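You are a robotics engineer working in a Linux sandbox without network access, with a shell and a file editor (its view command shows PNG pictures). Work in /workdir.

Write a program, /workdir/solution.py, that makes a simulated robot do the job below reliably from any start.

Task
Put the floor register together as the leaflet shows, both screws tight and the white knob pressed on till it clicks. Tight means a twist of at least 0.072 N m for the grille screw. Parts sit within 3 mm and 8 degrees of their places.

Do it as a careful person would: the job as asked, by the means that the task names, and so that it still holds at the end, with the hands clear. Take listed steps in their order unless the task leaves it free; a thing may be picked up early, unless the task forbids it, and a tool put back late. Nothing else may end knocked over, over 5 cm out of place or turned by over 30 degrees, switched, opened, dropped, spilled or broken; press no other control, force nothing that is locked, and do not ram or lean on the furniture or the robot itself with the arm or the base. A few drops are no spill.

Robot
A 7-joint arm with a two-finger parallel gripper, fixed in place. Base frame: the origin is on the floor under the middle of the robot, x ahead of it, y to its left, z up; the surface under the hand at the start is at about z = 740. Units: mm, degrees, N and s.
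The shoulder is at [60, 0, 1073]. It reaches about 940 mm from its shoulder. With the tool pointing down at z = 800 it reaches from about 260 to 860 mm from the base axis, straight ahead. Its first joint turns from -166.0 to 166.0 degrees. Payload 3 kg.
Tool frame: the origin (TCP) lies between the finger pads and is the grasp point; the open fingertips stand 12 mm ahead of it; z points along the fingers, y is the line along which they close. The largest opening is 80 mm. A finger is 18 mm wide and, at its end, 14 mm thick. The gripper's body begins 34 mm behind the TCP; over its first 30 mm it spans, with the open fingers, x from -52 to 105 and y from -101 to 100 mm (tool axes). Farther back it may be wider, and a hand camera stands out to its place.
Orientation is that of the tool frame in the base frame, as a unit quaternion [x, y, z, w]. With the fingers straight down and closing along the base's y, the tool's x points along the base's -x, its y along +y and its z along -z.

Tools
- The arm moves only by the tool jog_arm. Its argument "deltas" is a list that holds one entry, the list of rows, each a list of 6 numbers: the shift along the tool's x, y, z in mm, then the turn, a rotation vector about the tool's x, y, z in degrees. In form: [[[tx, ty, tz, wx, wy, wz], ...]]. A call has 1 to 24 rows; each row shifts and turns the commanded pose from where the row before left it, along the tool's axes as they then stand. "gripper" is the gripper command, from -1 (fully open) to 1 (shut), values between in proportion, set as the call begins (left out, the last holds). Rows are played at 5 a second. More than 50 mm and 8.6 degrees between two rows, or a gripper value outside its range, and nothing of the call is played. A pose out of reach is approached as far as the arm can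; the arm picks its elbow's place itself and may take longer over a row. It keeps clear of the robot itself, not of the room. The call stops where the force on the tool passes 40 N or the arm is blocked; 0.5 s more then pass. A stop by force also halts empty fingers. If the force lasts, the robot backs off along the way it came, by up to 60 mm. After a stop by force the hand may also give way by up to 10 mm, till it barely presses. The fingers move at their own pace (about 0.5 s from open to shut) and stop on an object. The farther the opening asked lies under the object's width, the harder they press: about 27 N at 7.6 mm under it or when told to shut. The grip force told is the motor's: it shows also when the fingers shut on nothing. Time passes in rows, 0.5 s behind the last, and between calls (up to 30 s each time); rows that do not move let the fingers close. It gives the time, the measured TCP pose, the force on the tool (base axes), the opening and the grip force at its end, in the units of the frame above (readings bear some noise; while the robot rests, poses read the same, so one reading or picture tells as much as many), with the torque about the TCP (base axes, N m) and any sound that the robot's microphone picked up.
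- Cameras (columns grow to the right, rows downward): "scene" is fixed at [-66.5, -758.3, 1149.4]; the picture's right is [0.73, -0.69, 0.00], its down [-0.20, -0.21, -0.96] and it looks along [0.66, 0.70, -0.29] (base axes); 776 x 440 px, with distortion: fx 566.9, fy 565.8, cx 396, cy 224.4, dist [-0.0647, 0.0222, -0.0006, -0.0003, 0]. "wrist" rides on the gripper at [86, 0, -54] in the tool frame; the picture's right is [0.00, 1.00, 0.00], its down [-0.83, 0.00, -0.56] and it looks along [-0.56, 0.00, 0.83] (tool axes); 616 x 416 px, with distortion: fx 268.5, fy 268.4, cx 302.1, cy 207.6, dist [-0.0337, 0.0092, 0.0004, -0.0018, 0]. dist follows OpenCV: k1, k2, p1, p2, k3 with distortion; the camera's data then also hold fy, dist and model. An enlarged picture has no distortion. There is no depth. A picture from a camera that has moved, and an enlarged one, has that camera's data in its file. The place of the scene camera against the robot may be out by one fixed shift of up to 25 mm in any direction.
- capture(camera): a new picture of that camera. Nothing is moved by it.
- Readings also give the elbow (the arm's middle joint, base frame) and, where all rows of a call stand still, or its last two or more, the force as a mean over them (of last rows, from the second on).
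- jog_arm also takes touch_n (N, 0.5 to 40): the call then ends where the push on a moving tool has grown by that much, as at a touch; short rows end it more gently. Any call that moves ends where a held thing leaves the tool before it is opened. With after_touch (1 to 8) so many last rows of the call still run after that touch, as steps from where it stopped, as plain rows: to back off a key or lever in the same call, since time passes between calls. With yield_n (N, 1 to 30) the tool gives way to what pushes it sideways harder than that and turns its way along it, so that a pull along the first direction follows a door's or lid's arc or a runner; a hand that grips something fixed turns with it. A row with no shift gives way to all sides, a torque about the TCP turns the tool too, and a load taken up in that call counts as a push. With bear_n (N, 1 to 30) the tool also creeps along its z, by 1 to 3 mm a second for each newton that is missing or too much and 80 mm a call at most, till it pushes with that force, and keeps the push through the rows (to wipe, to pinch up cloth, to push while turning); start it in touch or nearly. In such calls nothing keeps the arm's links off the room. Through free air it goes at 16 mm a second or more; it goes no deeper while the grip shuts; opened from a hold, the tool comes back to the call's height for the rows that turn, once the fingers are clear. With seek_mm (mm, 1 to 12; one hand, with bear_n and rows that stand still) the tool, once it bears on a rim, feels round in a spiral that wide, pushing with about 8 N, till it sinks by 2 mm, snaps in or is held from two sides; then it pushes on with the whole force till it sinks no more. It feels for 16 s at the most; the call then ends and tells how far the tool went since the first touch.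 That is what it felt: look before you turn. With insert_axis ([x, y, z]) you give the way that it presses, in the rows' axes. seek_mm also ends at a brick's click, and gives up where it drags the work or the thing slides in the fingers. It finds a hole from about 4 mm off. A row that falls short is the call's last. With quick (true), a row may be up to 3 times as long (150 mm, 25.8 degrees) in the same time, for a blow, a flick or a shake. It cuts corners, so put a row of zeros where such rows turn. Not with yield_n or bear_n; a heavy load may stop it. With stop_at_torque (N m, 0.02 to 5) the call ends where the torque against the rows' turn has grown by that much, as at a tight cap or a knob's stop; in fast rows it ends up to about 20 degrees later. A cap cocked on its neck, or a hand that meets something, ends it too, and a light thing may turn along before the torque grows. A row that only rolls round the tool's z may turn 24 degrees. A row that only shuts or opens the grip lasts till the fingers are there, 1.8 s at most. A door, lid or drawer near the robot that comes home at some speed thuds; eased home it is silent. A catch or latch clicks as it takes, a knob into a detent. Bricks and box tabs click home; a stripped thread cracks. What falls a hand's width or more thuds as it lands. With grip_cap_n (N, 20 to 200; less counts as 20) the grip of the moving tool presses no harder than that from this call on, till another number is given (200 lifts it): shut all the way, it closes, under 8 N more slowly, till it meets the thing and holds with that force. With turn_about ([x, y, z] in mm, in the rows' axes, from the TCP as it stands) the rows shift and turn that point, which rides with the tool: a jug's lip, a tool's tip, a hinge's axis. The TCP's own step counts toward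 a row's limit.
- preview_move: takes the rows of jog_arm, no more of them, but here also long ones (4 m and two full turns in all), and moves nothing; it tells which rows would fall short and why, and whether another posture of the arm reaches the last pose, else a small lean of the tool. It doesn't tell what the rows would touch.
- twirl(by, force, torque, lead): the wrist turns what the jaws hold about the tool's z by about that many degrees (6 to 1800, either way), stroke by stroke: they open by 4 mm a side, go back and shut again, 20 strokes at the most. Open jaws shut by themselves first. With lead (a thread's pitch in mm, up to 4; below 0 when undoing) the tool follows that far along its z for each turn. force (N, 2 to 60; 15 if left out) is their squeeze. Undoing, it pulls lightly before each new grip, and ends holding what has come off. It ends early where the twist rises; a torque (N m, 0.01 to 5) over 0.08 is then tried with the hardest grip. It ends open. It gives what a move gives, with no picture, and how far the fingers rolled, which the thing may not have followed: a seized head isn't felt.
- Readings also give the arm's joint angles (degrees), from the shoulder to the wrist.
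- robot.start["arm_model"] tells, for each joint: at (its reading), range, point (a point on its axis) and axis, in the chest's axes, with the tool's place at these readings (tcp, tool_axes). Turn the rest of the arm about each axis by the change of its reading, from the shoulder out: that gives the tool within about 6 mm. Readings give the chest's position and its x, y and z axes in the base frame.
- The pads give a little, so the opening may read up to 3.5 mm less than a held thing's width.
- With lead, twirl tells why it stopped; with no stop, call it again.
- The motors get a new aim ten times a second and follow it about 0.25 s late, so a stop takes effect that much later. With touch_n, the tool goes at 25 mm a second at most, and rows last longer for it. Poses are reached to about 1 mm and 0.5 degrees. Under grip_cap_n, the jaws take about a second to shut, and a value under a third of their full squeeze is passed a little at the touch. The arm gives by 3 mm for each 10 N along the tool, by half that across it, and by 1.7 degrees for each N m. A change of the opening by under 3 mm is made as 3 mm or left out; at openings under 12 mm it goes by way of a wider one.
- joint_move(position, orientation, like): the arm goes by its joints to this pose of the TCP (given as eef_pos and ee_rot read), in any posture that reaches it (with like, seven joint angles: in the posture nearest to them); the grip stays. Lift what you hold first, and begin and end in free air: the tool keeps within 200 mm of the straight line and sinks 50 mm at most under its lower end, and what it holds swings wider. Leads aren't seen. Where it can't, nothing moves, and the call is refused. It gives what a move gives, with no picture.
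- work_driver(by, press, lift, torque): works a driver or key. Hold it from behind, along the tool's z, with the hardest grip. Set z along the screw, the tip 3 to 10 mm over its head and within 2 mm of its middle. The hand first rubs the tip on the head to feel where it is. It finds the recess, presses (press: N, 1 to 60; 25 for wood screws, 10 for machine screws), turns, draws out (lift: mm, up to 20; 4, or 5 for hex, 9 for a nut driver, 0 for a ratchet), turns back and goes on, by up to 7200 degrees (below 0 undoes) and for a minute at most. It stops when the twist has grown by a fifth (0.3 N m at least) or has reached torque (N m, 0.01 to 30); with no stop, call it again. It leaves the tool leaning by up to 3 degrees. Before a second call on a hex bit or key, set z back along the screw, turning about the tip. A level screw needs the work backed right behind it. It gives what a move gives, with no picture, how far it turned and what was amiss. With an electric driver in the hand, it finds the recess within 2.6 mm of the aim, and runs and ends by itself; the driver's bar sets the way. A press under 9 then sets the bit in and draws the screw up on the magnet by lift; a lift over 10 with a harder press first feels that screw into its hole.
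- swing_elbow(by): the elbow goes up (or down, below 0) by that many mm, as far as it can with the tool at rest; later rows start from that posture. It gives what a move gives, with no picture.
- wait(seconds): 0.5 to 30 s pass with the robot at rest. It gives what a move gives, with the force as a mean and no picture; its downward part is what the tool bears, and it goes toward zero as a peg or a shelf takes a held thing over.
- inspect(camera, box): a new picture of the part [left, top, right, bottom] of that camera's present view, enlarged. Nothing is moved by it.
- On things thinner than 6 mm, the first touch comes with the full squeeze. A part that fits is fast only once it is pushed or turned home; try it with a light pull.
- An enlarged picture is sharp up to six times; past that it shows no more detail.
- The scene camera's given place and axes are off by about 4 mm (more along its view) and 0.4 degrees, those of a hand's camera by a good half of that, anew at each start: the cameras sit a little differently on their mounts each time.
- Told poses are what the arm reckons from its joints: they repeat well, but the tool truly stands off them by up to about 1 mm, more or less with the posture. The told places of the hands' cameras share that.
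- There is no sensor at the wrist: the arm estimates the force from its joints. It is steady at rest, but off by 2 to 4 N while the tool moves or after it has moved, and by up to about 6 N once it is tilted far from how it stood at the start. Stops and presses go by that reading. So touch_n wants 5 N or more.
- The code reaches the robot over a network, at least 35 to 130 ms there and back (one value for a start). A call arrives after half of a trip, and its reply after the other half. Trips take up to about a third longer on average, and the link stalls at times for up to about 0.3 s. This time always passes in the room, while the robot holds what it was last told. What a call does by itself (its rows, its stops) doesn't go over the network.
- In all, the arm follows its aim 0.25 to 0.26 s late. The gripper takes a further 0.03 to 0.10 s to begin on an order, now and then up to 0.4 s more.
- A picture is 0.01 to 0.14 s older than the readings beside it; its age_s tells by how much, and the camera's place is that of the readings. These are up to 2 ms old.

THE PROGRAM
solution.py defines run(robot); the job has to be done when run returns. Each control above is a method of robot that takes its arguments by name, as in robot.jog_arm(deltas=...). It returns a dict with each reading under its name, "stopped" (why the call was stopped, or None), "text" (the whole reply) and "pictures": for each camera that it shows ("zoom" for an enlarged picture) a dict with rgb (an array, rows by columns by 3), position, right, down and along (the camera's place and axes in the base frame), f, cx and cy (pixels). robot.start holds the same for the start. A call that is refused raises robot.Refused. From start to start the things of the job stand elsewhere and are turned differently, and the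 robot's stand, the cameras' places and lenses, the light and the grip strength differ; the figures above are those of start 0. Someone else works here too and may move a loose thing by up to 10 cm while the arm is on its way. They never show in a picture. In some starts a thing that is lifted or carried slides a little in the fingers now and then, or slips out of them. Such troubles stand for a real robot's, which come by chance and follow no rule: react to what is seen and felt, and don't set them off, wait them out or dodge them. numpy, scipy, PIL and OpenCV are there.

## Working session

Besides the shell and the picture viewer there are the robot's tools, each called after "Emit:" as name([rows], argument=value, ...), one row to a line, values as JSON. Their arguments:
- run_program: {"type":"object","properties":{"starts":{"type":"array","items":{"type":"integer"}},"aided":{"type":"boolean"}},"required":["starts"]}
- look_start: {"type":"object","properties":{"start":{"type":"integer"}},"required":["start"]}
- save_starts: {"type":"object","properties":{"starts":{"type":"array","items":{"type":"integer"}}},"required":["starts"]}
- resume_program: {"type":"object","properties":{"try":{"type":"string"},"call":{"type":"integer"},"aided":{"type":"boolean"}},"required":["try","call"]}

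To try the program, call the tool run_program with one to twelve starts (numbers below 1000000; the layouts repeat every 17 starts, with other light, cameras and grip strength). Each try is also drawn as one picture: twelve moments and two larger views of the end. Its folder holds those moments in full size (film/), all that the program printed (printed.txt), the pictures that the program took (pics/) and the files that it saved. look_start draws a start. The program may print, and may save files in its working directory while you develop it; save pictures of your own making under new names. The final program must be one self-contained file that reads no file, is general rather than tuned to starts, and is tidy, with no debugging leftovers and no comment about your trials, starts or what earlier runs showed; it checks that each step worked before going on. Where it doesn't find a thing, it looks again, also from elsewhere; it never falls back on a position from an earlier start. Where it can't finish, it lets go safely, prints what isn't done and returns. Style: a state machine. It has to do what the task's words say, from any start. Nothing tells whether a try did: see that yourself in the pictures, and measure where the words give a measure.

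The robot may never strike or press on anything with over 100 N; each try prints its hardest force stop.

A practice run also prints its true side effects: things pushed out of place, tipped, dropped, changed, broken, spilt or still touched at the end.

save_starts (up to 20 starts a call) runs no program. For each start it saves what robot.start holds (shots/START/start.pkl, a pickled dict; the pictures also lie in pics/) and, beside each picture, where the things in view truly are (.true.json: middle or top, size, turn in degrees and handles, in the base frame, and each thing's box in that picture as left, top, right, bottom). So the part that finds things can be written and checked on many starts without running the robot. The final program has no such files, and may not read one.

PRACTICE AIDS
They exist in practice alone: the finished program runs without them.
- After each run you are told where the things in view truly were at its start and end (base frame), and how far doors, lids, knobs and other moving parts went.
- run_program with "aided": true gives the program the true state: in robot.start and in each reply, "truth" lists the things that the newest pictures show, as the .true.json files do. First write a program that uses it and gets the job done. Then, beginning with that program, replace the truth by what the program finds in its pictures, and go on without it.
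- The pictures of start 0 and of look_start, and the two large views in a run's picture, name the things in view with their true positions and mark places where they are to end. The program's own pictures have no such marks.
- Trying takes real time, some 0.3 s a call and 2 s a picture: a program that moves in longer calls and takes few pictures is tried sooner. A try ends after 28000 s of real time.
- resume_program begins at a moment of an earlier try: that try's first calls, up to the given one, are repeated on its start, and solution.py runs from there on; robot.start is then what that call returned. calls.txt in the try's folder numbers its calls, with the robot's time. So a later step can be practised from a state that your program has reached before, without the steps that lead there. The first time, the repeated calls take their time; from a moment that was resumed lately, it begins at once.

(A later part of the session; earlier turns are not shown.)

View /workdir/tmp/a.png

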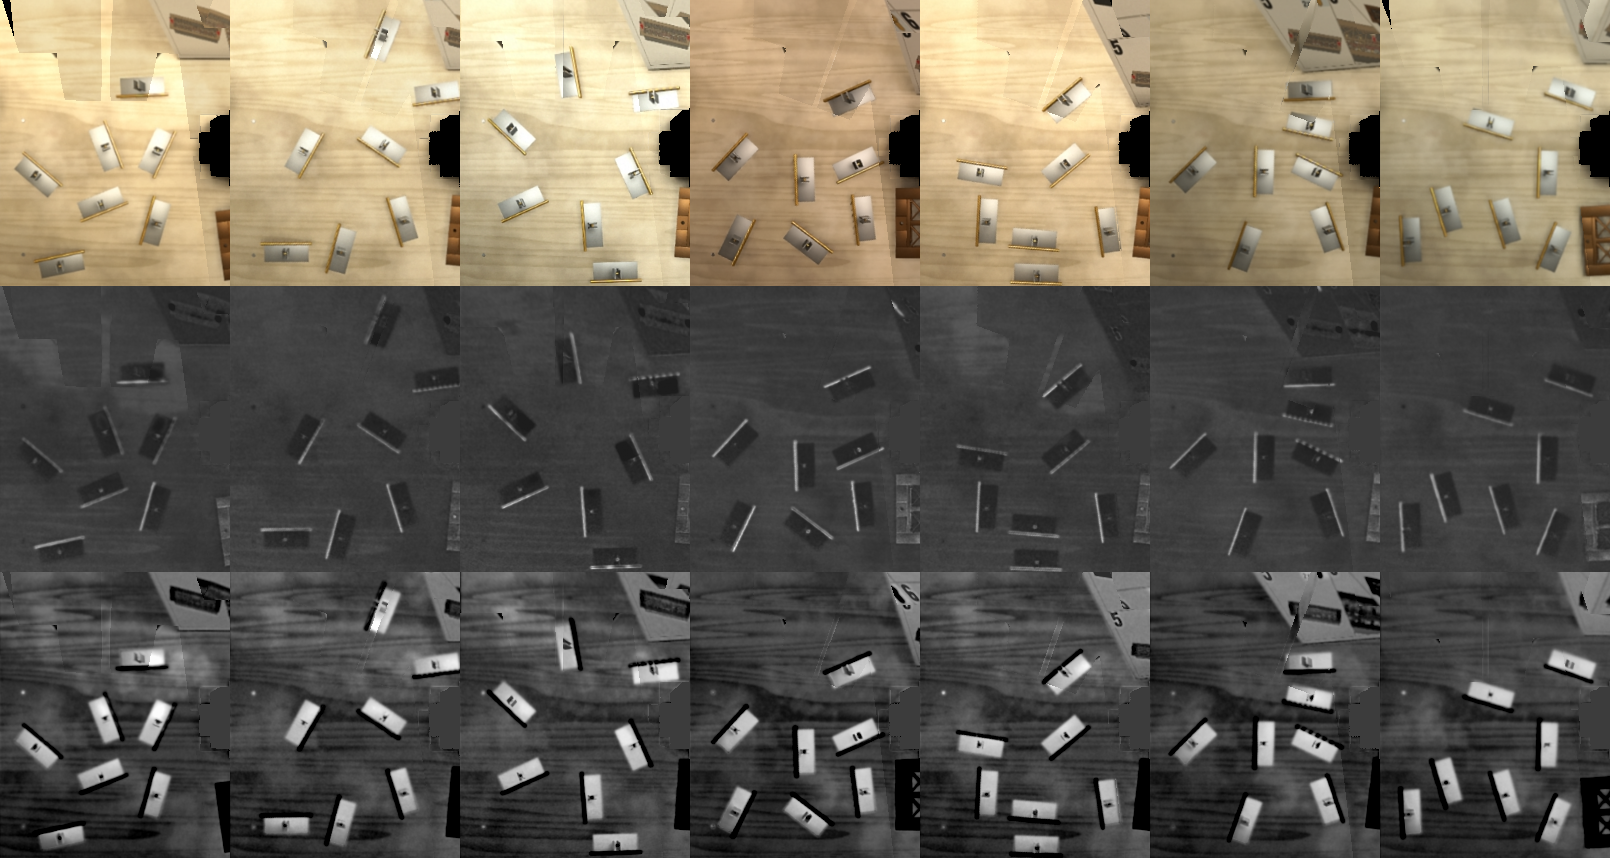

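```bash
cd /workdir && wc -l dev/p*.py && cat dev/p0_base.py dev/p1_vision.py
```

```text
  123 dev/p0_base.py
  316 dev/p1_vision.py
  108 dev/p2_parts.py
  268 dev/p3_arm.py
  279 dev/p4_job.py
  227 dev/p5_steps.py
  304 dev/p6_screws.py
  188 dev/p7_driver.py
   60 dev/p9_run.py
 1873 total
"""Assembles a floor register: louvers, tie bar, grille, two screws and the slide knob.

All lengths are mm and all angles degrees. Poses are 4x4 matrices; a part's pose has its origin
under the part's middle and x along the register's length.
"""
import collections
import functools
import itertools
import math
from typing import NamedTuple

import cv2
import numpy as np
from scipy.spatial.transform import Rotation

TABLE = 740.0
UP = np.array([0.0, 0.0, 1.0])


class Trouble(Exception):
    """A step went wrong in a way that a fresh look may mend."""


# ---------------------------------------------------------------- geometry

def unit(v):
    v = np.asarray(v, float)
    return v / np.maximum(np.linalg.norm(v, axis=-1, keepdims=True), 1e-9)


def wrap(angle, period=360.0):
    return (angle + period / 2) % period - period / 2


def turn(vector):
    """Rotation matrix of a rotation vector."""
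    return cv2.Rodrigues(np.radians(np.asarray(vector, float)))[0]


def turn_vector(rot):
    return Rotation.from_matrix(rot).as_rotvec(degrees=True)


def turn_z(angle):
    return turn([0, 0, angle])


def turn_onto(a, b):
    """The shortest rotation that takes direction a to direction b."""
    a, b = unit(a), unit(b)
    axis = np.cross(a, b)
    if np.linalg.norm(axis) < 1e-8:
        axis = np.cross(a, [0.6, 0.8, 0.0])
    return turn(unit(axis) * angle_between(a, b))


def angle_between(a, b):
    return math.degrees(math.acos(np.clip(unit(a) @ unit(b), -1, 1)))


def heading(v):
    return math.degrees(math.atan2(v[1], v[0]))


def make_pose(position, rot=None):
    pose = np.eye(4)
    pose[:3, 3] = position
    if rot is not None:
        pose[:3, :3] = rot
    return pose


def flat_pose(x, y, yaw, z=TABLE):
    return make_pose([x, y, z], turn_z(yaw))


def inverse(pose):
    return make_pose(-pose[:3, :3].T @ pose[:3, 3], pose[:3, :3].T)


def apply(pose, points):
    return np.asarray(points, float) @ pose[:3, :3].T + pose[:3, 3]


def shifted(pose, shift):
    return make_pose(pose[:3, 3] + shift, pose[:3, :3])


def raised(pose, height):
    return shifted(pose, height * UP)


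def nudged(pose, step):
    """The pose after a shift and a turn, both in its own axes."""
    return pose @ make_pose(step[:3], turn(step[3:6]))


def offset(pose, other):
    """The step that nudges pose to other."""
    relative = inverse(pose) @ other
    return np.r_[relative[:3, 3], turn_vector(relative[:3, :3])]


def yaw_of(pose):
    return heading(pose[:3, 0])


def meeting(rays, near):
    """The point nearest to all (origin, direction) rays; near settles what they leave open."""
    across = [np.eye(3) - np.outer(ray, ray) for _, ray in rays]
    return np.linalg.solve(sum(across) + 1e-3 * np.eye(3),
                           sum(a @ eye for a, (eye, _) in zip(across, rays)) + 1e-3 * near)


def hand_down(yaw, tilt=0.0, roll=0.0):
    """Fingers down, the camera looking toward yaw; tilt lifts the fingers that way."""
    return turn_z(yaw) @ turn([0, -tilt, 0]) @ turn([roll, 0, 0]) @ np.diag([-1.0, 1.0, -1.0])


def hand_yaw(pose):
    """The hand's yaw, unwrapped as the last joint reaches it."""
    middle = heading(pose[:3, 3]) + 45
    return middle + wrap(heading(pose[:3, 1]) - 90 - middle)


# ---------------------------------------------------------------- seeing

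def box(x, y, z):
    """Corners of a box; each argument is a range, or a half width about zero."""
    spans = [s if isinstance(s, tuple) else (-s, s) for s in (x, y, z)]
    return np.array([[a, b, c] for a in spans[0] for b in spans[1] for c in spans[2]], float)


def drum(axis, profile, middle=(0, 0, 0), sides=24):
    """Corners of a round convex solid along an axis (0 to 2), from (place, radius) pairs."""
    angles = np.linspace(0, 2 * np.pi, sides, endpoint=False)
    rings = [np.stack([np.full(sides, float(at)), r * np.cos(angles), r * np.sin(angles)], 1)
             for at, r in profile]
    return np.roll(np.concatenate(rings), axis, 1) + middle


def sample(image, pixels):
    pixels = np.asarray(pixels, np.float32)
    grid = pixels.reshape(len(pixels), -1, 2)
    return cv2.remap(image, grid, None, cv2.INTER_LINEAR,
                     borderMode=cv2.BORDER_REPLICATE).reshape(pixels.shape[:-1])


def depth_in(polygon, pixels):
    """How far pixels lie inside a convex polygon; below zero outside."""
    sides = unit(np.roll(polygon, -1, 0) - polygon)
    away = pixels[:, None] - polygon
    return (sides[:, 0] * away[..., 1] - sides[:, 1] * away[..., 0]).min(1)


class Lens:
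    """A camera at a pose whose axes are right, down and along."""

    def __init__(self, shot, pose):
        self.pose = pose
        self.focal = np.array([shot["f"], shot.get("fy", shot["f"])], float)
        self.centre = np.array([shot["cx"], shot["cy"]], float) - 0.5
        self.bend = np.array(shot.get("dist", np.zeros(5)), float)
        self.size = np.array(shot["rgb"].shape[1::-1])

    @property
    def eye(self):
        return self.pose[:3, 3]

    def bent(self, flat):
        k1, k2, p1, p2, k3 = self.bend
        x, y = flat[..., 0], flat[..., 1]
        r2 = np.minimum(x * x + y * y, 4.0)
        swell = 1 + r2 * (k1 + r2 * (k2 + r2 * k3))
        return np.stack([x * swell + 2 * p1 * x * y + p2 * (r2 + 2 * x * x),
                         y * swell + 2 * p2 * x * y + p1 * (r2 + 2 * y * y)], -1)

    def flatten(self, points):
        local = apply(inverse(self.pose), points)
        return local[..., :2] / np.maximum(local[..., 2:], 1.0)

    def project(self, points):
        return self.bent(self.flatten(points)) * self.focal + self.centre

    def ray(self, pixel):
        seen = flat = (np.asarray(pixel, float) - self.centre) / self.focal
        for _ in range(5):
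            flat = flat + seen - self.bent(flat)
        return unit(self.pose[:3, :3] @ np.r_[flat, 1.0])

    def on_level(self, pixel, z):
        ray = self.ray(pixel)
        return self.eye + ray * (z - self.eye[2]) / ray[2]

    def shows(self, pixels, margin=3):
        return np.all((pixels > margin) & (pixels < self.size - 1 - margin), -1)

    def pixels_per_mm(self, point):
        return self.focal[0] / max(apply(inverse(self.pose), point)[2], 20.0)


class Picture(Lens):
    """A picture, with maps ("tones") in each of which one material is near 1 and wood near 0."""

    # Weights of the red-to-green and green-to-blue hues, and the lowest level.
    TONES = {"copper": (4.0, 0.0, -0.2), "red": (1.8, -1.3, -0.2), "brass": (-2.2, 2.0, -0.2),
             "pale": (-1.5, -4.5, -0.5), "sallow": (1.5, 4.5, -0.2)}

    def __init__(self, shot, pose, tint=(0.0, 0.0), hiders=()):
        super().__init__(shot, pose)
        self.logs = np.log(cv2.GaussianBlur(shot["rgb"].astype(np.float32), (0, 0), 0.7) + 6)
        self.tint = tint
        self.hiders = list(hiders)
        self.tones = {}

    def hues(self):
        return self.logs[..., 0] - self.logs[..., 1], self.logs[..., 1] - self.logs[..., 2]

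    def tone(self, name):
        if name not in self.tones:
            if name in ("dark", "steel", "bright"):
                light = np.exp(self.logs).mean(2)
                level = (1 - light / np.percentile(light, 80)) * (-2.5 if name == "bright" else 1.2)
                level = np.clip(level, -0.4, 1.2)
            elif name == "shade":
                level = -1.2 * self.logs.mean(2)
            else:
                *weights, lowest = self.TONES[name]
                level = np.clip(sum(weight * (hue - base) for weight, hue, base
                                    in zip(weights, self.hues(), self.tint)), lowest, 1.2)
                if name == "pale":
                    level = np.minimum(level, np.maximum(2 * (0.75 - self.tone("dark")), -0.1))
            self.tones[name] = level.astype(np.float32)
        return self.tones[name]

    def speck(self, tone, point, reach, areas):
        """The middle pixel of the patch of a tone, of such an area, that is nearest the point."""
        scale = self.pixels_per_mm(point)
        patches = cv2.GaussianBlur(self.tone(tone), (0, 0), 0.4 * scale) * self.free_mask([]) > 0.7
        _, _, stats, middles = cv2.connectedComponentsWithStats(patches.astype(np.uint8))
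        found = [(np.linalg.norm(middle - self.project(point)) / scale, tuple(middle))
                 for middle, area in zip(middles[1:], stats[1:, cv2.CC_STAT_AREA] / scale ** 2)
                 if areas[0] < area < areas[1]]
        return np.array(min(found)[1]) if found and min(found)[0] < reach else None

    def hull(self, points):
        flat = self.flatten(points)
        order = cv2.convexHull(flat.astype(np.float32), returnPoints=False)[:, 0]
        return flat[order], order

    def hidden(self, points, solids, margin):
        """Which points fall within so many pixels of the solids' images."""
        flat = self.flatten(points)
        hidden = np.zeros(len(flat), bool)
        for solid in solids:
            hidden |= depth_in(self.hull(solid)[0], flat) > -margin / self.focal[0]
        return hidden

    def free_mask(self, hiders):
        mask = np.ones(self.size[::-1], np.float32)
        for solid in self.hiders + list(hiders):
            ring = solid[self.hull(solid)[1]]
            corners = self.project(np.linspace(ring, np.roll(ring, -1, 0), 6, axis=1))
            cv2.fillPoly(mask, [np.clip(corners, -9000, 9000).reshape(-1, 2).astype(np.int32)], 0.0)
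        return mask


class Shape:
    """A part as convex solids, each with its tone (None where a solid only hides others)."""

    def __init__(self, *solids, sharp=None):
        self.solids = solids
        self.sharp = sharp
        self.corners = np.concatenate([corners for _, corners in solids])
        self.middle = (self.corners.min(0) + self.corners.max(0)) / 2

    def placed(self, pose):
        return [apply(pose, corners) for _, corners in self.solids]

    def outline(self, picture, pose, hiders):
        """Per tone: points of the visible outline (part's axes), their pixels and normals."""
        placed = self.placed(pose)
        for index, (tone, corners) in enumerate(self.solids):
            if tone is None:
                continue
            ring = corners[picture.hull(placed[index])[1]]
            ring = np.r_[ring, ring[:1]]
            lengths = np.linalg.norm(np.diff(picture.flatten(apply(pose, ring)), axis=0), axis=1)
            run = np.r_[0, np.cumsum(np.minimum(lengths * picture.focal[0], 1500))]
            marks = np.arange(1.0, run[-1] - 0.3, max(3.0, run[-1] / 400))
            if len(marks) < 4:
                continue
            points, ahead = (np.stack([np.interp(at, run, ring[:, k]) for k in range(3)], 1)
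                             for at in (marks, marks + 0.2))
            world = apply(pose, points)
            pixels = picture.project(world)
            along = unit(picture.project(apply(pose, ahead)) - pixels)
            keep = picture.shows(pixels) & ~picture.hidden(world, picture.hiders + hiders, 3)
            keep &= ~picture.hidden(world, placed[:index] + placed[index + 1:], 1)
            if self.sharp:
                keep &= self.sharp(points)
            if keep.any():
                yield tone, points[keep], pixels[keep], along[keep, ::-1] * [1, -1]


def find_edges(tone, pixels, normals, reach, blur):
    """Along each normal: where the tone falls most, and by how much."""
    pitch = max(0.5, blur / 2)
    span = int(math.ceil(reach / pitch))
    steps = np.arange(-span - 4, span + 5) * pitch
    levels = sample(tone, pixels[:, None] + steps[:, None] * normals[:, None])
    falls = (levels[:, 1:-5] + levels[:, 2:-4] - levels[:, 4:-2] - levels[:, 5:-1]) / 2
    steps = steps[3:-3]
    best = 1 + np.argmax((falls * (1 - 0.4 * (steps / steps[-1]) ** 2))[:, 1:-1], 1)
    before, peak, after = (falls[np.arange(len(falls)), best + k] for k in (-1, 0, 1))
    nudge = np.clip((after - before) / np.maximum(2 * (2 * peak - before - after), 1e-6), -1, 1)
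    return steps[best] + nudge * pitch, peak


class Fit(NamedTuple):
    pose: np.ndarray
    score: float
    count: int


def fit_shape(shape, pictures, guess, spread, reach, hiders=(), slack=0.4):
    """Moves a shape until its outline lies on the pictures' edges.

    spread tells how far each of the six coordinates may be off the guess (0: not at all), reach
    how far the edges are sought. The score is the share of the outline that meets an edge.
    """
    spread = np.array(spread, float)
    free = np.flatnonzero(spread)
    step = np.zeros(6)
    met = np.zeros(0)
    for share in (1, 1, 0.6, 0.4, 0.25, 0.15, 0, 0):
        pose = nudged(guess, step)
        probes = [nudged(guess, step + 0.01 * np.eye(6)[k]) for k in free]
        rows = []
        for picture in pictures:
            scale = picture.pixels_per_mm(apply(pose, shape.middle))
            close = max(1.0, slack * scale)
            near = max(2 * close, share * reach * scale)
            for tone, points, pixels, normals in shape.outline(picture, pose, list(hiders)):
                gaps, falls = find_edges(picture.tone(tone), pixels, normals, near,
                                         max(near / 6, min(close, 2.0)))
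                slopes = [((picture.project(apply(probe, points)) - pixels) * normals).sum(1) * 100
                          for probe in probes]
                rows.append(np.column_stack([gaps / close, falls, np.full(len(gaps), near / close)]
                                            + [slope / close for slope in slopes]))
        if not rows:
            return Fit(guess, 0.0, 0)
        rows = np.concatenate(rows)
        gaps, falls, near, slopes = rows[:, 0], rows[:, 1], rows[:, 2], rows[:, 3:]
        trust = np.clip(falls / 0.3 - 0.2, 0, 1) * 200 / max(len(gaps), 50)
        change = np.zeros(len(free))
        for width in (0.6, 0.4, 0.25, 0.25):
            weights = trust / (1 + ((gaps - slopes @ change) / (near * width)) ** 2) ** 2
            stiff = spread[free] ** -2
            change = np.linalg.solve((slopes.T * weights) @ slopes + np.diag(stiff),
                                     slopes.T @ (weights * gaps) - stiff * step[free])
        step[free] += change
        met = (np.abs(gaps - slopes @ change) < 1) & (falls > 0.12)
    return Fit(nudged(guess, step), float(met.mean()), len(met))


def best_fit(fits):
    return max(fits, key=lambda fit: fit.score, default=Fit(None, 0.0, 0))


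def outline_contrast(shape, pictures, spots, rot):
    """For each spot: how much darker a shape of flat polygons is just inside than just outside."""
    pairs = []
    for _, corners in shape.solids:
        edge = np.concatenate(np.linspace(corners, np.roll(corners, -1, 0), 4)[:-1])
        inward = 8 * unit(corners.mean(0) - edge)
        pairs.append(np.stack([edge + inward, edge - inward], 1))
    points = spots[:, None, None] + np.concatenate(pairs) @ rot.T
    total, count = 0.0, 20.0
    for picture in pictures:
        pixels = picture.project(points)
        seen = np.all((sample(picture.free_mask([]), pixels) > 0.99) & picture.shows(pixels), -1)
        shades = sample(cv2.GaussianBlur(picture.tone("shade"), (0, 0), 1.5), pixels)
        total = total + (np.clip(shades[..., 0] - shades[..., 1], -0.4, 0.4) * seen).sum(1)
        count = count + seen.sum(1)
    return total / count


class Plan:
    """Pictures laid flat on a level rectangle: area is a pose, half its half sizes."""

    def __init__(self, pictures, area, half, pitch, hiders=()):
        self.pictures, self.area, self.pitch = pictures, area, pitch
        axes = [np.arange(-h, h + pitch / 2, pitch) for h in half]
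        self.grid = apply(area, np.stack(np.meshgrid(*axes, [0.0]), -1)[:, :, 0])
        self.pixels = [picture.project(self.grid) for picture in pictures]
        self.weights = np.array([
            (sample(picture.free_mask(hiders), pixels) > 0.99) * picture.shows(pixels, 1)
            * unit(picture.eye - self.grid)[..., 2] ** 4 * picture.pixels_per_mm(area[:3, 3])
            for picture, pixels in zip(pictures, self.pixels)])
        self.seen = self.weights.max(0) > 0

    def lay(self, images):
        layers = np.array([sample(image, pixels) for image, pixels in zip(images, self.pixels)])
        return np.take_along_axis(layers, self.weights.argmax(0)[None], 0)[0] * self.seen

    def stencil(self, solids, yaw, band):
        """A kernel: the mean inside the solids less that in a band round them."""
        flats = [(corners @ turn_z(yaw).T)[:, :2] / self.pitch for corners in solids]
        half = (np.abs(np.concatenate(flats)).max(0) + band / self.pitch).astype(int) + 2
        inside = np.zeros(2 * half[::-1] + 1, np.uint8)
        for flat in flats:
            cv2.fillConvexPoly(inside, cv2.convexHull(((flat + half) * 8).astype(np.int32)), 1, shift=3)
        gap = cv2.distanceTransform(1 - inside, cv2.DIST_L2, 3) * self.pitch
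        around = (gap > self.pitch) & (gap <= self.pitch + band)
        return (inside / inside.sum() - around / around.sum()).astype(np.float32)

    def search(self, shape, yaws, band, apart, most, least):
        """The best matches of a shape lying flat, as (pose of the level, score)."""
        names = sorted({tone for tone, _ in shape.solids if tone})
        tones = {name: np.clip(self.lay([p.tone(name) for p in self.pictures]), -0.3, 1)
                 for name in names}
        best = np.full(self.seen.shape, -1.0, np.float32)
        best_yaw = np.zeros(self.seen.shape)
        for yaw in yaws:
            score = np.min([
                cv2.filter2D(tones[name], -1, borderType=cv2.BORDER_CONSTANT, kernel=self.stencil(
                    [corners for tone, corners in shape.solids if tone == name], yaw, band))
                for name in names], 0)
            best_yaw[score > best] = yaw
            best = np.maximum(best, score)
        matches = []
        while len(matches) < most and best.max() > least:
            row, column = np.unravel_index(best.argmax(), best.shape)
            pose = flat_pose(*self.grid[row, column, :2], yaw_of(self.area) + best_yaw[row, column])
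            matches.append((pose, float(best[row, column])))
            cv2.ellipse(best, (int(column), int(row)), (np.ones(2) * apart / self.pitch).astype(int),
                        best_yaw[row, column], 0, 360, -1.0, -1)
        return matches
```

```bash
cd /workdir && cat dev/p2_parts.py dev/p3_arm.py
```

```text
# ---------------------------------------------------------------- the parts

def both_sides(tone, corners, axis):
    return (tone, corners), (tone, corners * np.where(np.arange(3) == axis, -1, 1))


RIM_HEIGHT = 56.0
FRAME = Shape(("dark", box(153, 55, (0, 55.2))), ("dark", box(173, 14, (53, 55.2))),
              sharp=lambda points: points[:, 2] > 52.5)
FRAME_WALLS = Shape(*both_sides("dark", box(153, (46, 55), (0, RIM_HEIGHT)), 1),
                    *both_sides("dark", box((145, 153), 55, (0, RIM_HEIGHT)), 0))
LOUVER = Shape(("brass", drum(1, [(-51, 2.6), (51, 2.6)], (-17.1, 0, 2.5))),
               ("pale", box((-15, 20), 44.2, (0, 1.2))), (None, box(8.5, 6.5, (0, 21))))
ROD = Shape(("brass", drum(1, [(-51, 2.6), (51, 2.6)])))
BAR = Shape(("red", box(138, 2, (1, 19))), ("red", box(7.5, 2, (18, 42.7))),
            ("red", box(2.5, 2, (42, 54))))
BAR_BACK = Shape(*BAR.solids, sharp=lambda points: points[:, 2] > 17)
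STEM = Shape(("red", box(3, 2, (42, 53))), sharp=lambda points: points[:, 2] > 44)
GRILLE = Shape(*both_sides("copper", box(174.5, (47, 68.8), (7, 11)), 1),
               *both_sides("copper", box(146, (47, 50), (2, 11)), 1),
               *both_sides("copper", box((143.8, 174.5), 68.8, (7, 11)), 0),
               *both_sides("copper", box(31, (4.1, 11), (8, 11)), 1),
               *both_sides("copper", box((30, 146), 5.3, (6.5, 11)), 0),
               *both_sides("copper", box((30.2, 34), 47, (7, 11)), 0))
GRILLE_RIM = Shape(("copper", box(174.3, 68.7, (7, 11))))
KNOB = Shape(("pale", drum(2, [(17.8, 8.05), (18, 8)])))
# A screw's origin is the middle of its head; x runs toward its tip.
SCREW = Shape(("brass", drum(0, [(-2, 3.5), (-0.8, 4.4), (2, 4.4)])),
              ("brass", drum(0, [(2, 2.3), (16.9, 2.3), (18, 1.7)])))
HEAD = Shape(SCREW.solids[0])
HOLE = Shape(("shade", drum(2, [(-0.55, 3.0), (-0.5, 3.0)])))
SCREW_LIE = (0, 0, 4.4, 0, 9, 0)
# The driver's origin is the point of its axis where it is gripped; x runs toward its tip.
DRIVER = Shape(("brass", drum(0, [(-25, 5.1), (-22, 12.2), (-17, 16), (-10, 16.2)])),
               ("dark", drum(0, [(-10, 16.2), (27, 16.5), (53.5, 11.6)])),
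               ("brass", drum(0, [(53.5, 11.6), (71, 12.8), (76, 10)])),
               ("steel", drum(0, [(76, 2.7), (173.5, 2.7), (178.5, 0.8)])))
DRIVER_CAPS = Shape(DRIVER.solids[0], DRIVER.solids[2],
                    sharp=lambda points: np.abs(points[:, 0] - 22) > 32.5)
BIT = Shape((None, drum(0, [(-100, 2.7), (-16, 2.7)])),
            ("shade", drum(0, [(-15, 2.95), (-8, 2.95), (0, 0.4)])))
TIPS = {"screw": 18.0, "driver": 178.5, "knob": 0.0}
BLOCK = Shape(("sallow", box(45, 18, (0, 19))))
# The leaflet is known by the four drawings in its lower row; its origin is under its front edge.
LEAFLET_LEAN = make_pose([0, 0, 0], turn([-26.7, 0, 0]))
LEAFLET = Shape(*[("shade", apply(LEAFLET_LEAN, [[x, 0, up] for x, up in drawing])) for drawing in (
    ((-195, 62), (-112, 38), (-103, 68), (-186, 89)), ((-99, 12), (2, 12), (2, 74), (-99, 97)),
    ((9, 76), (88, 50), (99, 80), (18, 101)), ((107, 52), (197, 52), (197, 88), (107, 88)))])


def fingertips(width):
    """The rounded ends of both fingers, in the tool's axes."""
    side = [(8.5, -9), (8.5, 8), (7.6, 11.1), (5.6, 12.3), (3, 12.5)]
    tip = np.array([[s * x, y, z] for x, z in side for s in (1, -1)
                    for y in (width / 2, width / 2 + 11)])
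    return [tip, tip * [1, -1, 1]]


def finger_solids(width):
    """All of the fingers that can hide something from the wrist camera."""
    pad = box(9, (width / 2, width / 2 + 15), (-10, 12.5))
    shank = box(11, (width / 2, width / 2 + 27), (-36, -9))
    return [solid * [1, side, 1] for solid in (pad, shank) for side in (1, -1)]


def skin(corners, pitch):
    """Points all over the faces of a box."""
    low, high = corners.min(0), corners.max(0)
    counts = np.ceil((high - low) / pitch).astype(int) + 1
    shares = np.stack(np.meshgrid(*[np.linspace(0, 1, n) for n in counts]), -1).reshape(-1, 3)
    return low + shares[np.any((shares == 0) | (shares == 1), 1)] * (high - low)


@functools.lru_cache(maxsize=None)
def hand_skin(width):
    """Points over the fingers, the gripper's body, its plug, the camera and the wrist."""
    inner = width / 2
    finger = np.concatenate([skin(box(6, (inner, inner + 14), (9, 12.5)), 4),
                             skin(box(8.5, (inner, inner + 14), (-9, 10)), 4),
                             skin(box(10, (inner + 2, inner + 19), (-20, -9)), 6),
                             skin(box(11, (inner + 2, inner + 27), (-34, -20)), 7)])
    return np.concatenate([finger, finger * [1, -1, 1],
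                           skin(box(22, 101, (-48, -34)), 8), skin(box(27, 101, (-68, -48)), 12),
                           skin(box(32, 101, (-130, -68)), 16),
                           skin(box((-52, -32), 20, (-95, -46)), 10),
                           skin(box((68, 108), 20, (-80, -37)), 10),
                           skin(box((32, 70), 20, (-90, -55)), 14),
                           skin(box(55, 55, (-290, -130)), 28)])


# The room that each kind of thing takes, as boxes in its own axes.
BULK = {
    "frame": [box(153, 55, (0, RIM_HEIGHT)), box(173, 14, (0, RIM_HEIGHT)),
              box(115, 75, (0, 12)), box(175, 30, (0, 12))],
    "leaflet": [box(212, (-2, 120), (0, 300))],
    "wall": [box((-900, -585), (30, 200), (0, 1200))],
    "grille": [box(175, 69, (0, 11))],
    "tie bar": [box(138, 2, (0, 20)), box(8, 2, (0, 54))],
    "stand": [box(122, 20, (0, 18))],
    "driver": [box((-24, 81), 17, 17), box((81, 180), 4, 4)],
    "louver": [box(20, 51, (0, 6)), box(8, 6, (0, 21))],
    "knob": [box(10, 10, (0, 18))],
    "block": [box(46, 19, (0, 19))],
    "screw": [box((-2, 18), 4.5, 4.5)],
    "head": [box(5, 5, (0, 9))],
}


# ---------------------------------------------------------------- arm and camera

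def way(start, goal, step, turn_step=8.0):
    """Poses from start to goal; the hand turns the way that its last joint allows."""
    swing = hand_yaw(goal) - hand_yaw(start)
    if np.linalg.norm(offset(start, goal)[3:]) < 30:
        swing = wrap(swing)
    lean = turn_vector(start[:3, :3].T @ turn_z(-swing) @ goal[:3, :3])
    shift = goal[:3, 3] - start[:3, 3]
    count = math.ceil(max(np.linalg.norm(shift) / step, math.hypot(swing, np.linalg.norm(lean))
                          * (1.4 if abs(swing) > 5 < np.linalg.norm(lean) else 1) / turn_step, 0.5))
    return [make_pose(start[:3, 3] + shift * share,
                      turn_z(swing * share) @ start[:3, :3] @ turn(lean * share))
            for share in np.arange(1, count + 1) / count]


class Arm:
    """Moves the tool. pose is where it stands, aim where it was last sent."""

    def __init__(self, robot):
        self.robot = robot
        self.sounds = []
        self.take(robot.start)
        self.aim = self.pose
        self.wrist_range = robot.start["arm_model"]["range"][6]
        chest = np.array(robot.start["chest position"], float)
        self.shoulder = chest + robot.start["arm_model"]["point"][1] @ np.array(
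            robot.start["chest axes"], float)

    def take(self, reply):
        self.reply = reply
        self.pose = make_pose(reply["eef_pos"], Rotation.from_quat(reply["ee_rot"]).as_matrix())
        self.width = float(reply["grip_width"])
        if reply.get("heard"):
            self.sounds.append(str(reply["heard"]))

    @property
    def height(self):
        return self.pose[2, 3] - TABLE

    def strain(self, pose):
        """0 for a pose that is easy to reach; above 1 for one that is likely out of reach."""
        fingers = pose[:3, 2]
        back = self.shoulder - (pose[:3, 3] - 207 * fingers)
        back -= 88 * unit(back - (back @ fingers) * fingers)
        stretch = np.linalg.norm(back)
        twist = abs(hand_yaw(pose) - heading(pose[:3, 3]) - 45)
        slope = math.acos(min(1, (stretch ** 2 + 48200) / (786 * stretch))) + math.asin(back[2] / stretch)
        bend = math.degrees(slope + math.atan2(-fingers[:2] @ unit(back[:2]), -fingers[2]))
        return max(0, (stretch - 670) / 40, (300 - stretch) / 70, (twist - 130) / 34, (bend - 98) / 25)

    def reaches(self, goal, start=None):
        poses = [self.aim] + [pose for pose in (start, goal) if pose is not None]
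        path = poses[:1] + [pose for a, b in zip(poses, poses[1:]) for pose in way(a, b, 300, 50)]
        rows = [offset(a, b).tolist() for a, b in zip(path, path[1:])]
        return "every row is in reach" in self.robot.preview_move(deltas=[rows])["text"]

    def play(self, poses, **options):
        """Runs through the poses and tells why it stopped early, or None."""
        for first in range(0, len(poses), 24):
            chunk = [self.aim] + poses[first:first + 24]
            rows = [offset(a, b).tolist() for a, b in zip(chunk, chunk[1:])]
            self.take(self.robot.jog_arm(deltas=[rows], **options))
            self.aim = chunk[-1]
            if self.reply["stopped"]:
                self.aim = self.pose
                return self.reply["stopped"]
        return None

    def rest(self, seconds=0.5):
        self.take(self.robot.wait(seconds=seconds))

    def go(self, *goals, step=40.0, turn_step=8.0, **options):
        """Through free air to the goals, one after the other."""
        poses = [self.aim]
        for goal in goals:
            poses += way(poses[-1], goal, step, turn_step)
        stopped = self.play(poses[1:] + poses[-1:] * 2, **options)
        if stopped:
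            raise Trouble(f"the arm stopped: {stopped}")
        miss = offset(self.pose, self.aim)
        if np.linalg.norm(miss[:3]) > 5 or np.linalg.norm(miss[3:]) > 2.5:
            self.aim = self.pose
            if np.linalg.norm(miss[:3]) > 15 or np.linalg.norm(miss[3:]) > 5:
                raise Trouble("the arm did not reach its pose")

    def settle(self, goal, within=(0.7, 0.5, 0.8), tries=4, **options):
        """Goes to a near goal and corrects until the readings agree with it."""
        self.go(goal, step=10, **options)
        for _ in range(tries):
            miss = offset(self.pose, goal)
            if np.all(np.abs(miss[:3]) < within) and np.linalg.norm(miss[3:]) < 0.4:
                break
            self.go(nudged(self.aim, miss), step=10)

    def feel(self, shift, force=8.0, step=1.5):
        """Moves by shift unless the tool meets something; tells whether it did."""
        stopped = self.play(way(self.aim, shifted(self.aim, shift), step), touch_n=force)
        if stopped and self.slipped():
            raise Trouble(f"the arm stopped: {stopped}")
        return bool(stopped)

    def slipped(self):
        return "left the tool" in str(self.reply["stopped"])

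    def do(self, control, **options):
        """Runs a control that moves the arm by itself, and gives what it told."""
        self.take(getattr(self.robot, control)(**options))
        self.aim = self.pose
        return self.reply["text"]

    def unwind(self):
        """Rolls the hand until its last joint is well clear of its stops."""
        excess = self.reply["joint angles"][6] - np.mean(self.wrist_range)
        roll = np.clip(excess, -100, 100) - excess
        self.play([nudged(self.aim, [0, 0, 0, 0, 0, roll * share])
                   for share in (0.2, 0.4, 0.6, 0.8, 1, 1, 1)])

    def rise(self, height, step=12.0):
        self.go(raised(self.aim, height), step=step)

    def grip(self, width):
        self.play([self.aim] * 3, gripper=float(np.clip(1 - width / 40, -1, 1)))
        return self.width


class Camera:
    """The wrist camera. mount is its pose in the tool's axes."""

    def __init__(self, robot, arm):
        self.robot, self.arm = robot, arm
        self.shot = robot.start["pictures"]["wrist"]
        self.mount = inverse(arm.pose) @ self.told_pose(self.shot)
        self.roll = np.eye(3)
        self.tint = (0.0, 0.0)

    @staticmethod
    def told_pose(shot):
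        axes = np.stack([shot["right"], shot["down"], shot["along"]], 1)
        return make_pose(shot["position"], Rotation.from_matrix(axes).as_matrix())

    def shoot(self, points):
        """The whole view, or an enlarged part of it that holds the points."""
        if points is not None:
            lens = Lens(self.shot, self.arm.pose @ self.mount)
            pixels = np.clip(lens.project(points), 0, lens.size)
            low, high = pixels.min(0), pixels.max(0)
            size = lens.size * max(1 / 6, np.max((high - low) / lens.size))
            corner = np.clip((low + high - size) / 2, 0, lens.size - size)
            if size[0] < 0.9 * lens.size[0]:
                window = [int(v) for v in np.r_[corner, corner + size]]
                return self.robot.inspect(camera="wrist", box=window), "zoom"
        return self.robot.capture(camera="wrist"), "wrist"

    def take(self, points=None):
        self.arm.rest()
        reply, name = self.shoot(points)
        shot, hand = reply["pictures"][name], self.arm.pose
        pose = make_pose(apply(hand, self.mount[:3, 3]), self.told_pose(shot)[:3, :3] @ self.roll)
        return Picture(shot, pose, self.tint,
                       [apply(hand, solid) for solid in finger_solids(self.arm.width)])

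    def calibrate(self):
        """Finds the camera's place on the hand from the open fingertips."""
        width, mount = self.arm.width, self.mount
        picture = self.take(apply(self.arm.pose, box(14, width / 2 + 12, (-9, 17))))
        picture.pose, picture.hiders = np.eye(4), []

        def near_pads(points):
            points = apply(mount, points)
            return (np.abs(points[:, 1]) < width / 2 + 8) & (points[:, 2] > -6)

        tips = Shape(*[("dark", apply(inverse(mount), tip)) for tip in fingertips(width)],
                     sharp=near_pads)
        fit = fit_shape(tips, [picture], np.eye(4), (3, 3, 4, 0, 0, 0.3), 4, slack=0.25)
        if fit.score > 0.7:
            self.mount = mount @ inverse(fit.pose)
            self.roll = self.roll @ fit.pose[:3, :3].T
        return fit.score > 0.7

    def vantage(self, target, distance, yaw, elevation):
        """The hand's pose from which the camera looks at the target."""
        ahead = angle_between(self.mount[:3, 2], UP)
        rot = hand_down(yaw, 90 - ahead - elevation)
        return make_pose(target - rot @ (self.mount[:3, 3] + distance * self.mount[:3, 2]), rot)


# ---------------------------------------------------------------- the bench

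class Thing:
    def __init__(self, kind, pose):
        self.kind, self.pose = kind, pose

    @property
    def place(self):
        return self.pose[:3, 3]

    def boxes(self):
        pose = self.pose @ LEAFLET_LEAN if self.kind == "leaflet" else self.pose
        return [(pose, corners) for corners in BULK[self.kind]]

    def solids(self, margin=0.0):
        return [apply(pose, corners + margin * np.sign(corners - corners.mean(0)))
                for pose, corners in self.boxes()]

    def distance(self, points):
        """The least distance of the points from this thing; below zero inside it."""
        least = np.inf
        for pose, corners in self.boxes():
            beyond = np.abs(apply(inverse(pose), points) - corners.mean(0)) - np.ptp(corners, axis=0) / 2
            gaps = np.linalg.norm(np.maximum(beyond, 0), axis=-1) + np.minimum(beyond.max(-1), 0)
            least = min(least, float(np.min(gaps)))
        return least


class Bench:
    """What is known to stand on the table. pose lies under the frame, y away from the robot."""

    def __init__(self, pose):
        self.pose = pose
        self.things = [Thing("wall", pose)]

    def at(self, x, y, z=0.0):
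        return apply(self.pose, [x, y, z])

    def all(self, kind):
        return [thing for thing in self.things if thing.kind == kind]

    def add(self, kind, pose):
        self.things.append(Thing(kind, pose))
        return self.things[-1]

    def forget(self, *things):
        self.things = [thing for thing in self.things if thing not in things]

    def hiders(self, but=(), margin=0.0):
        return [solid for thing in self.things if thing not in but and thing.kind != "wall"
                for solid in thing.solids(margin)]

    def level_under(self, point):
        """The height of the surface that a small thing at this point rests on."""
        level = TABLE
        for solid in self.hiders(self.all("screw")):
            outline = cv2.convexHull(solid[:, :2].astype(np.float32))[:, 0]
            if solid[:, 2].max() < point[2] - 1 and depth_in(outline, point[None, :2])[0] > -3:
                level = max(level, solid[:, 2].max())
        return level

    def room(self, hand, width, but=(), load=(), spare=0.0):
        """The free room round the hand and its load, 60 at most; spare shortens the fingers."""
        local = hand_skin(2 * math.ceil(width / 2))
        points = apply(hand, local)
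        fingers = local[:, 2] > -15
        points[fingers, 2] += spare
        room = min(60.0, points[~fingers, 2].min() - TABLE)
        if len(load):
            points = np.r_[points, apply(hand, load)]
            room = min(room, points[:, 2].min() - TABLE)
        for thing in self.things:
            near = np.linalg.norm(thing.place[:2] - hand[:2, 3]) < 420
            if thing not in but and (near or thing.kind in ("wall", "leaflet")):
                top = max(solid[:, 2].max() for solid in thing.solids())
                low = points[points[:, 2] < top + room]
                if len(low):
                    room = min(room, thing.distance(low))
        return room
```

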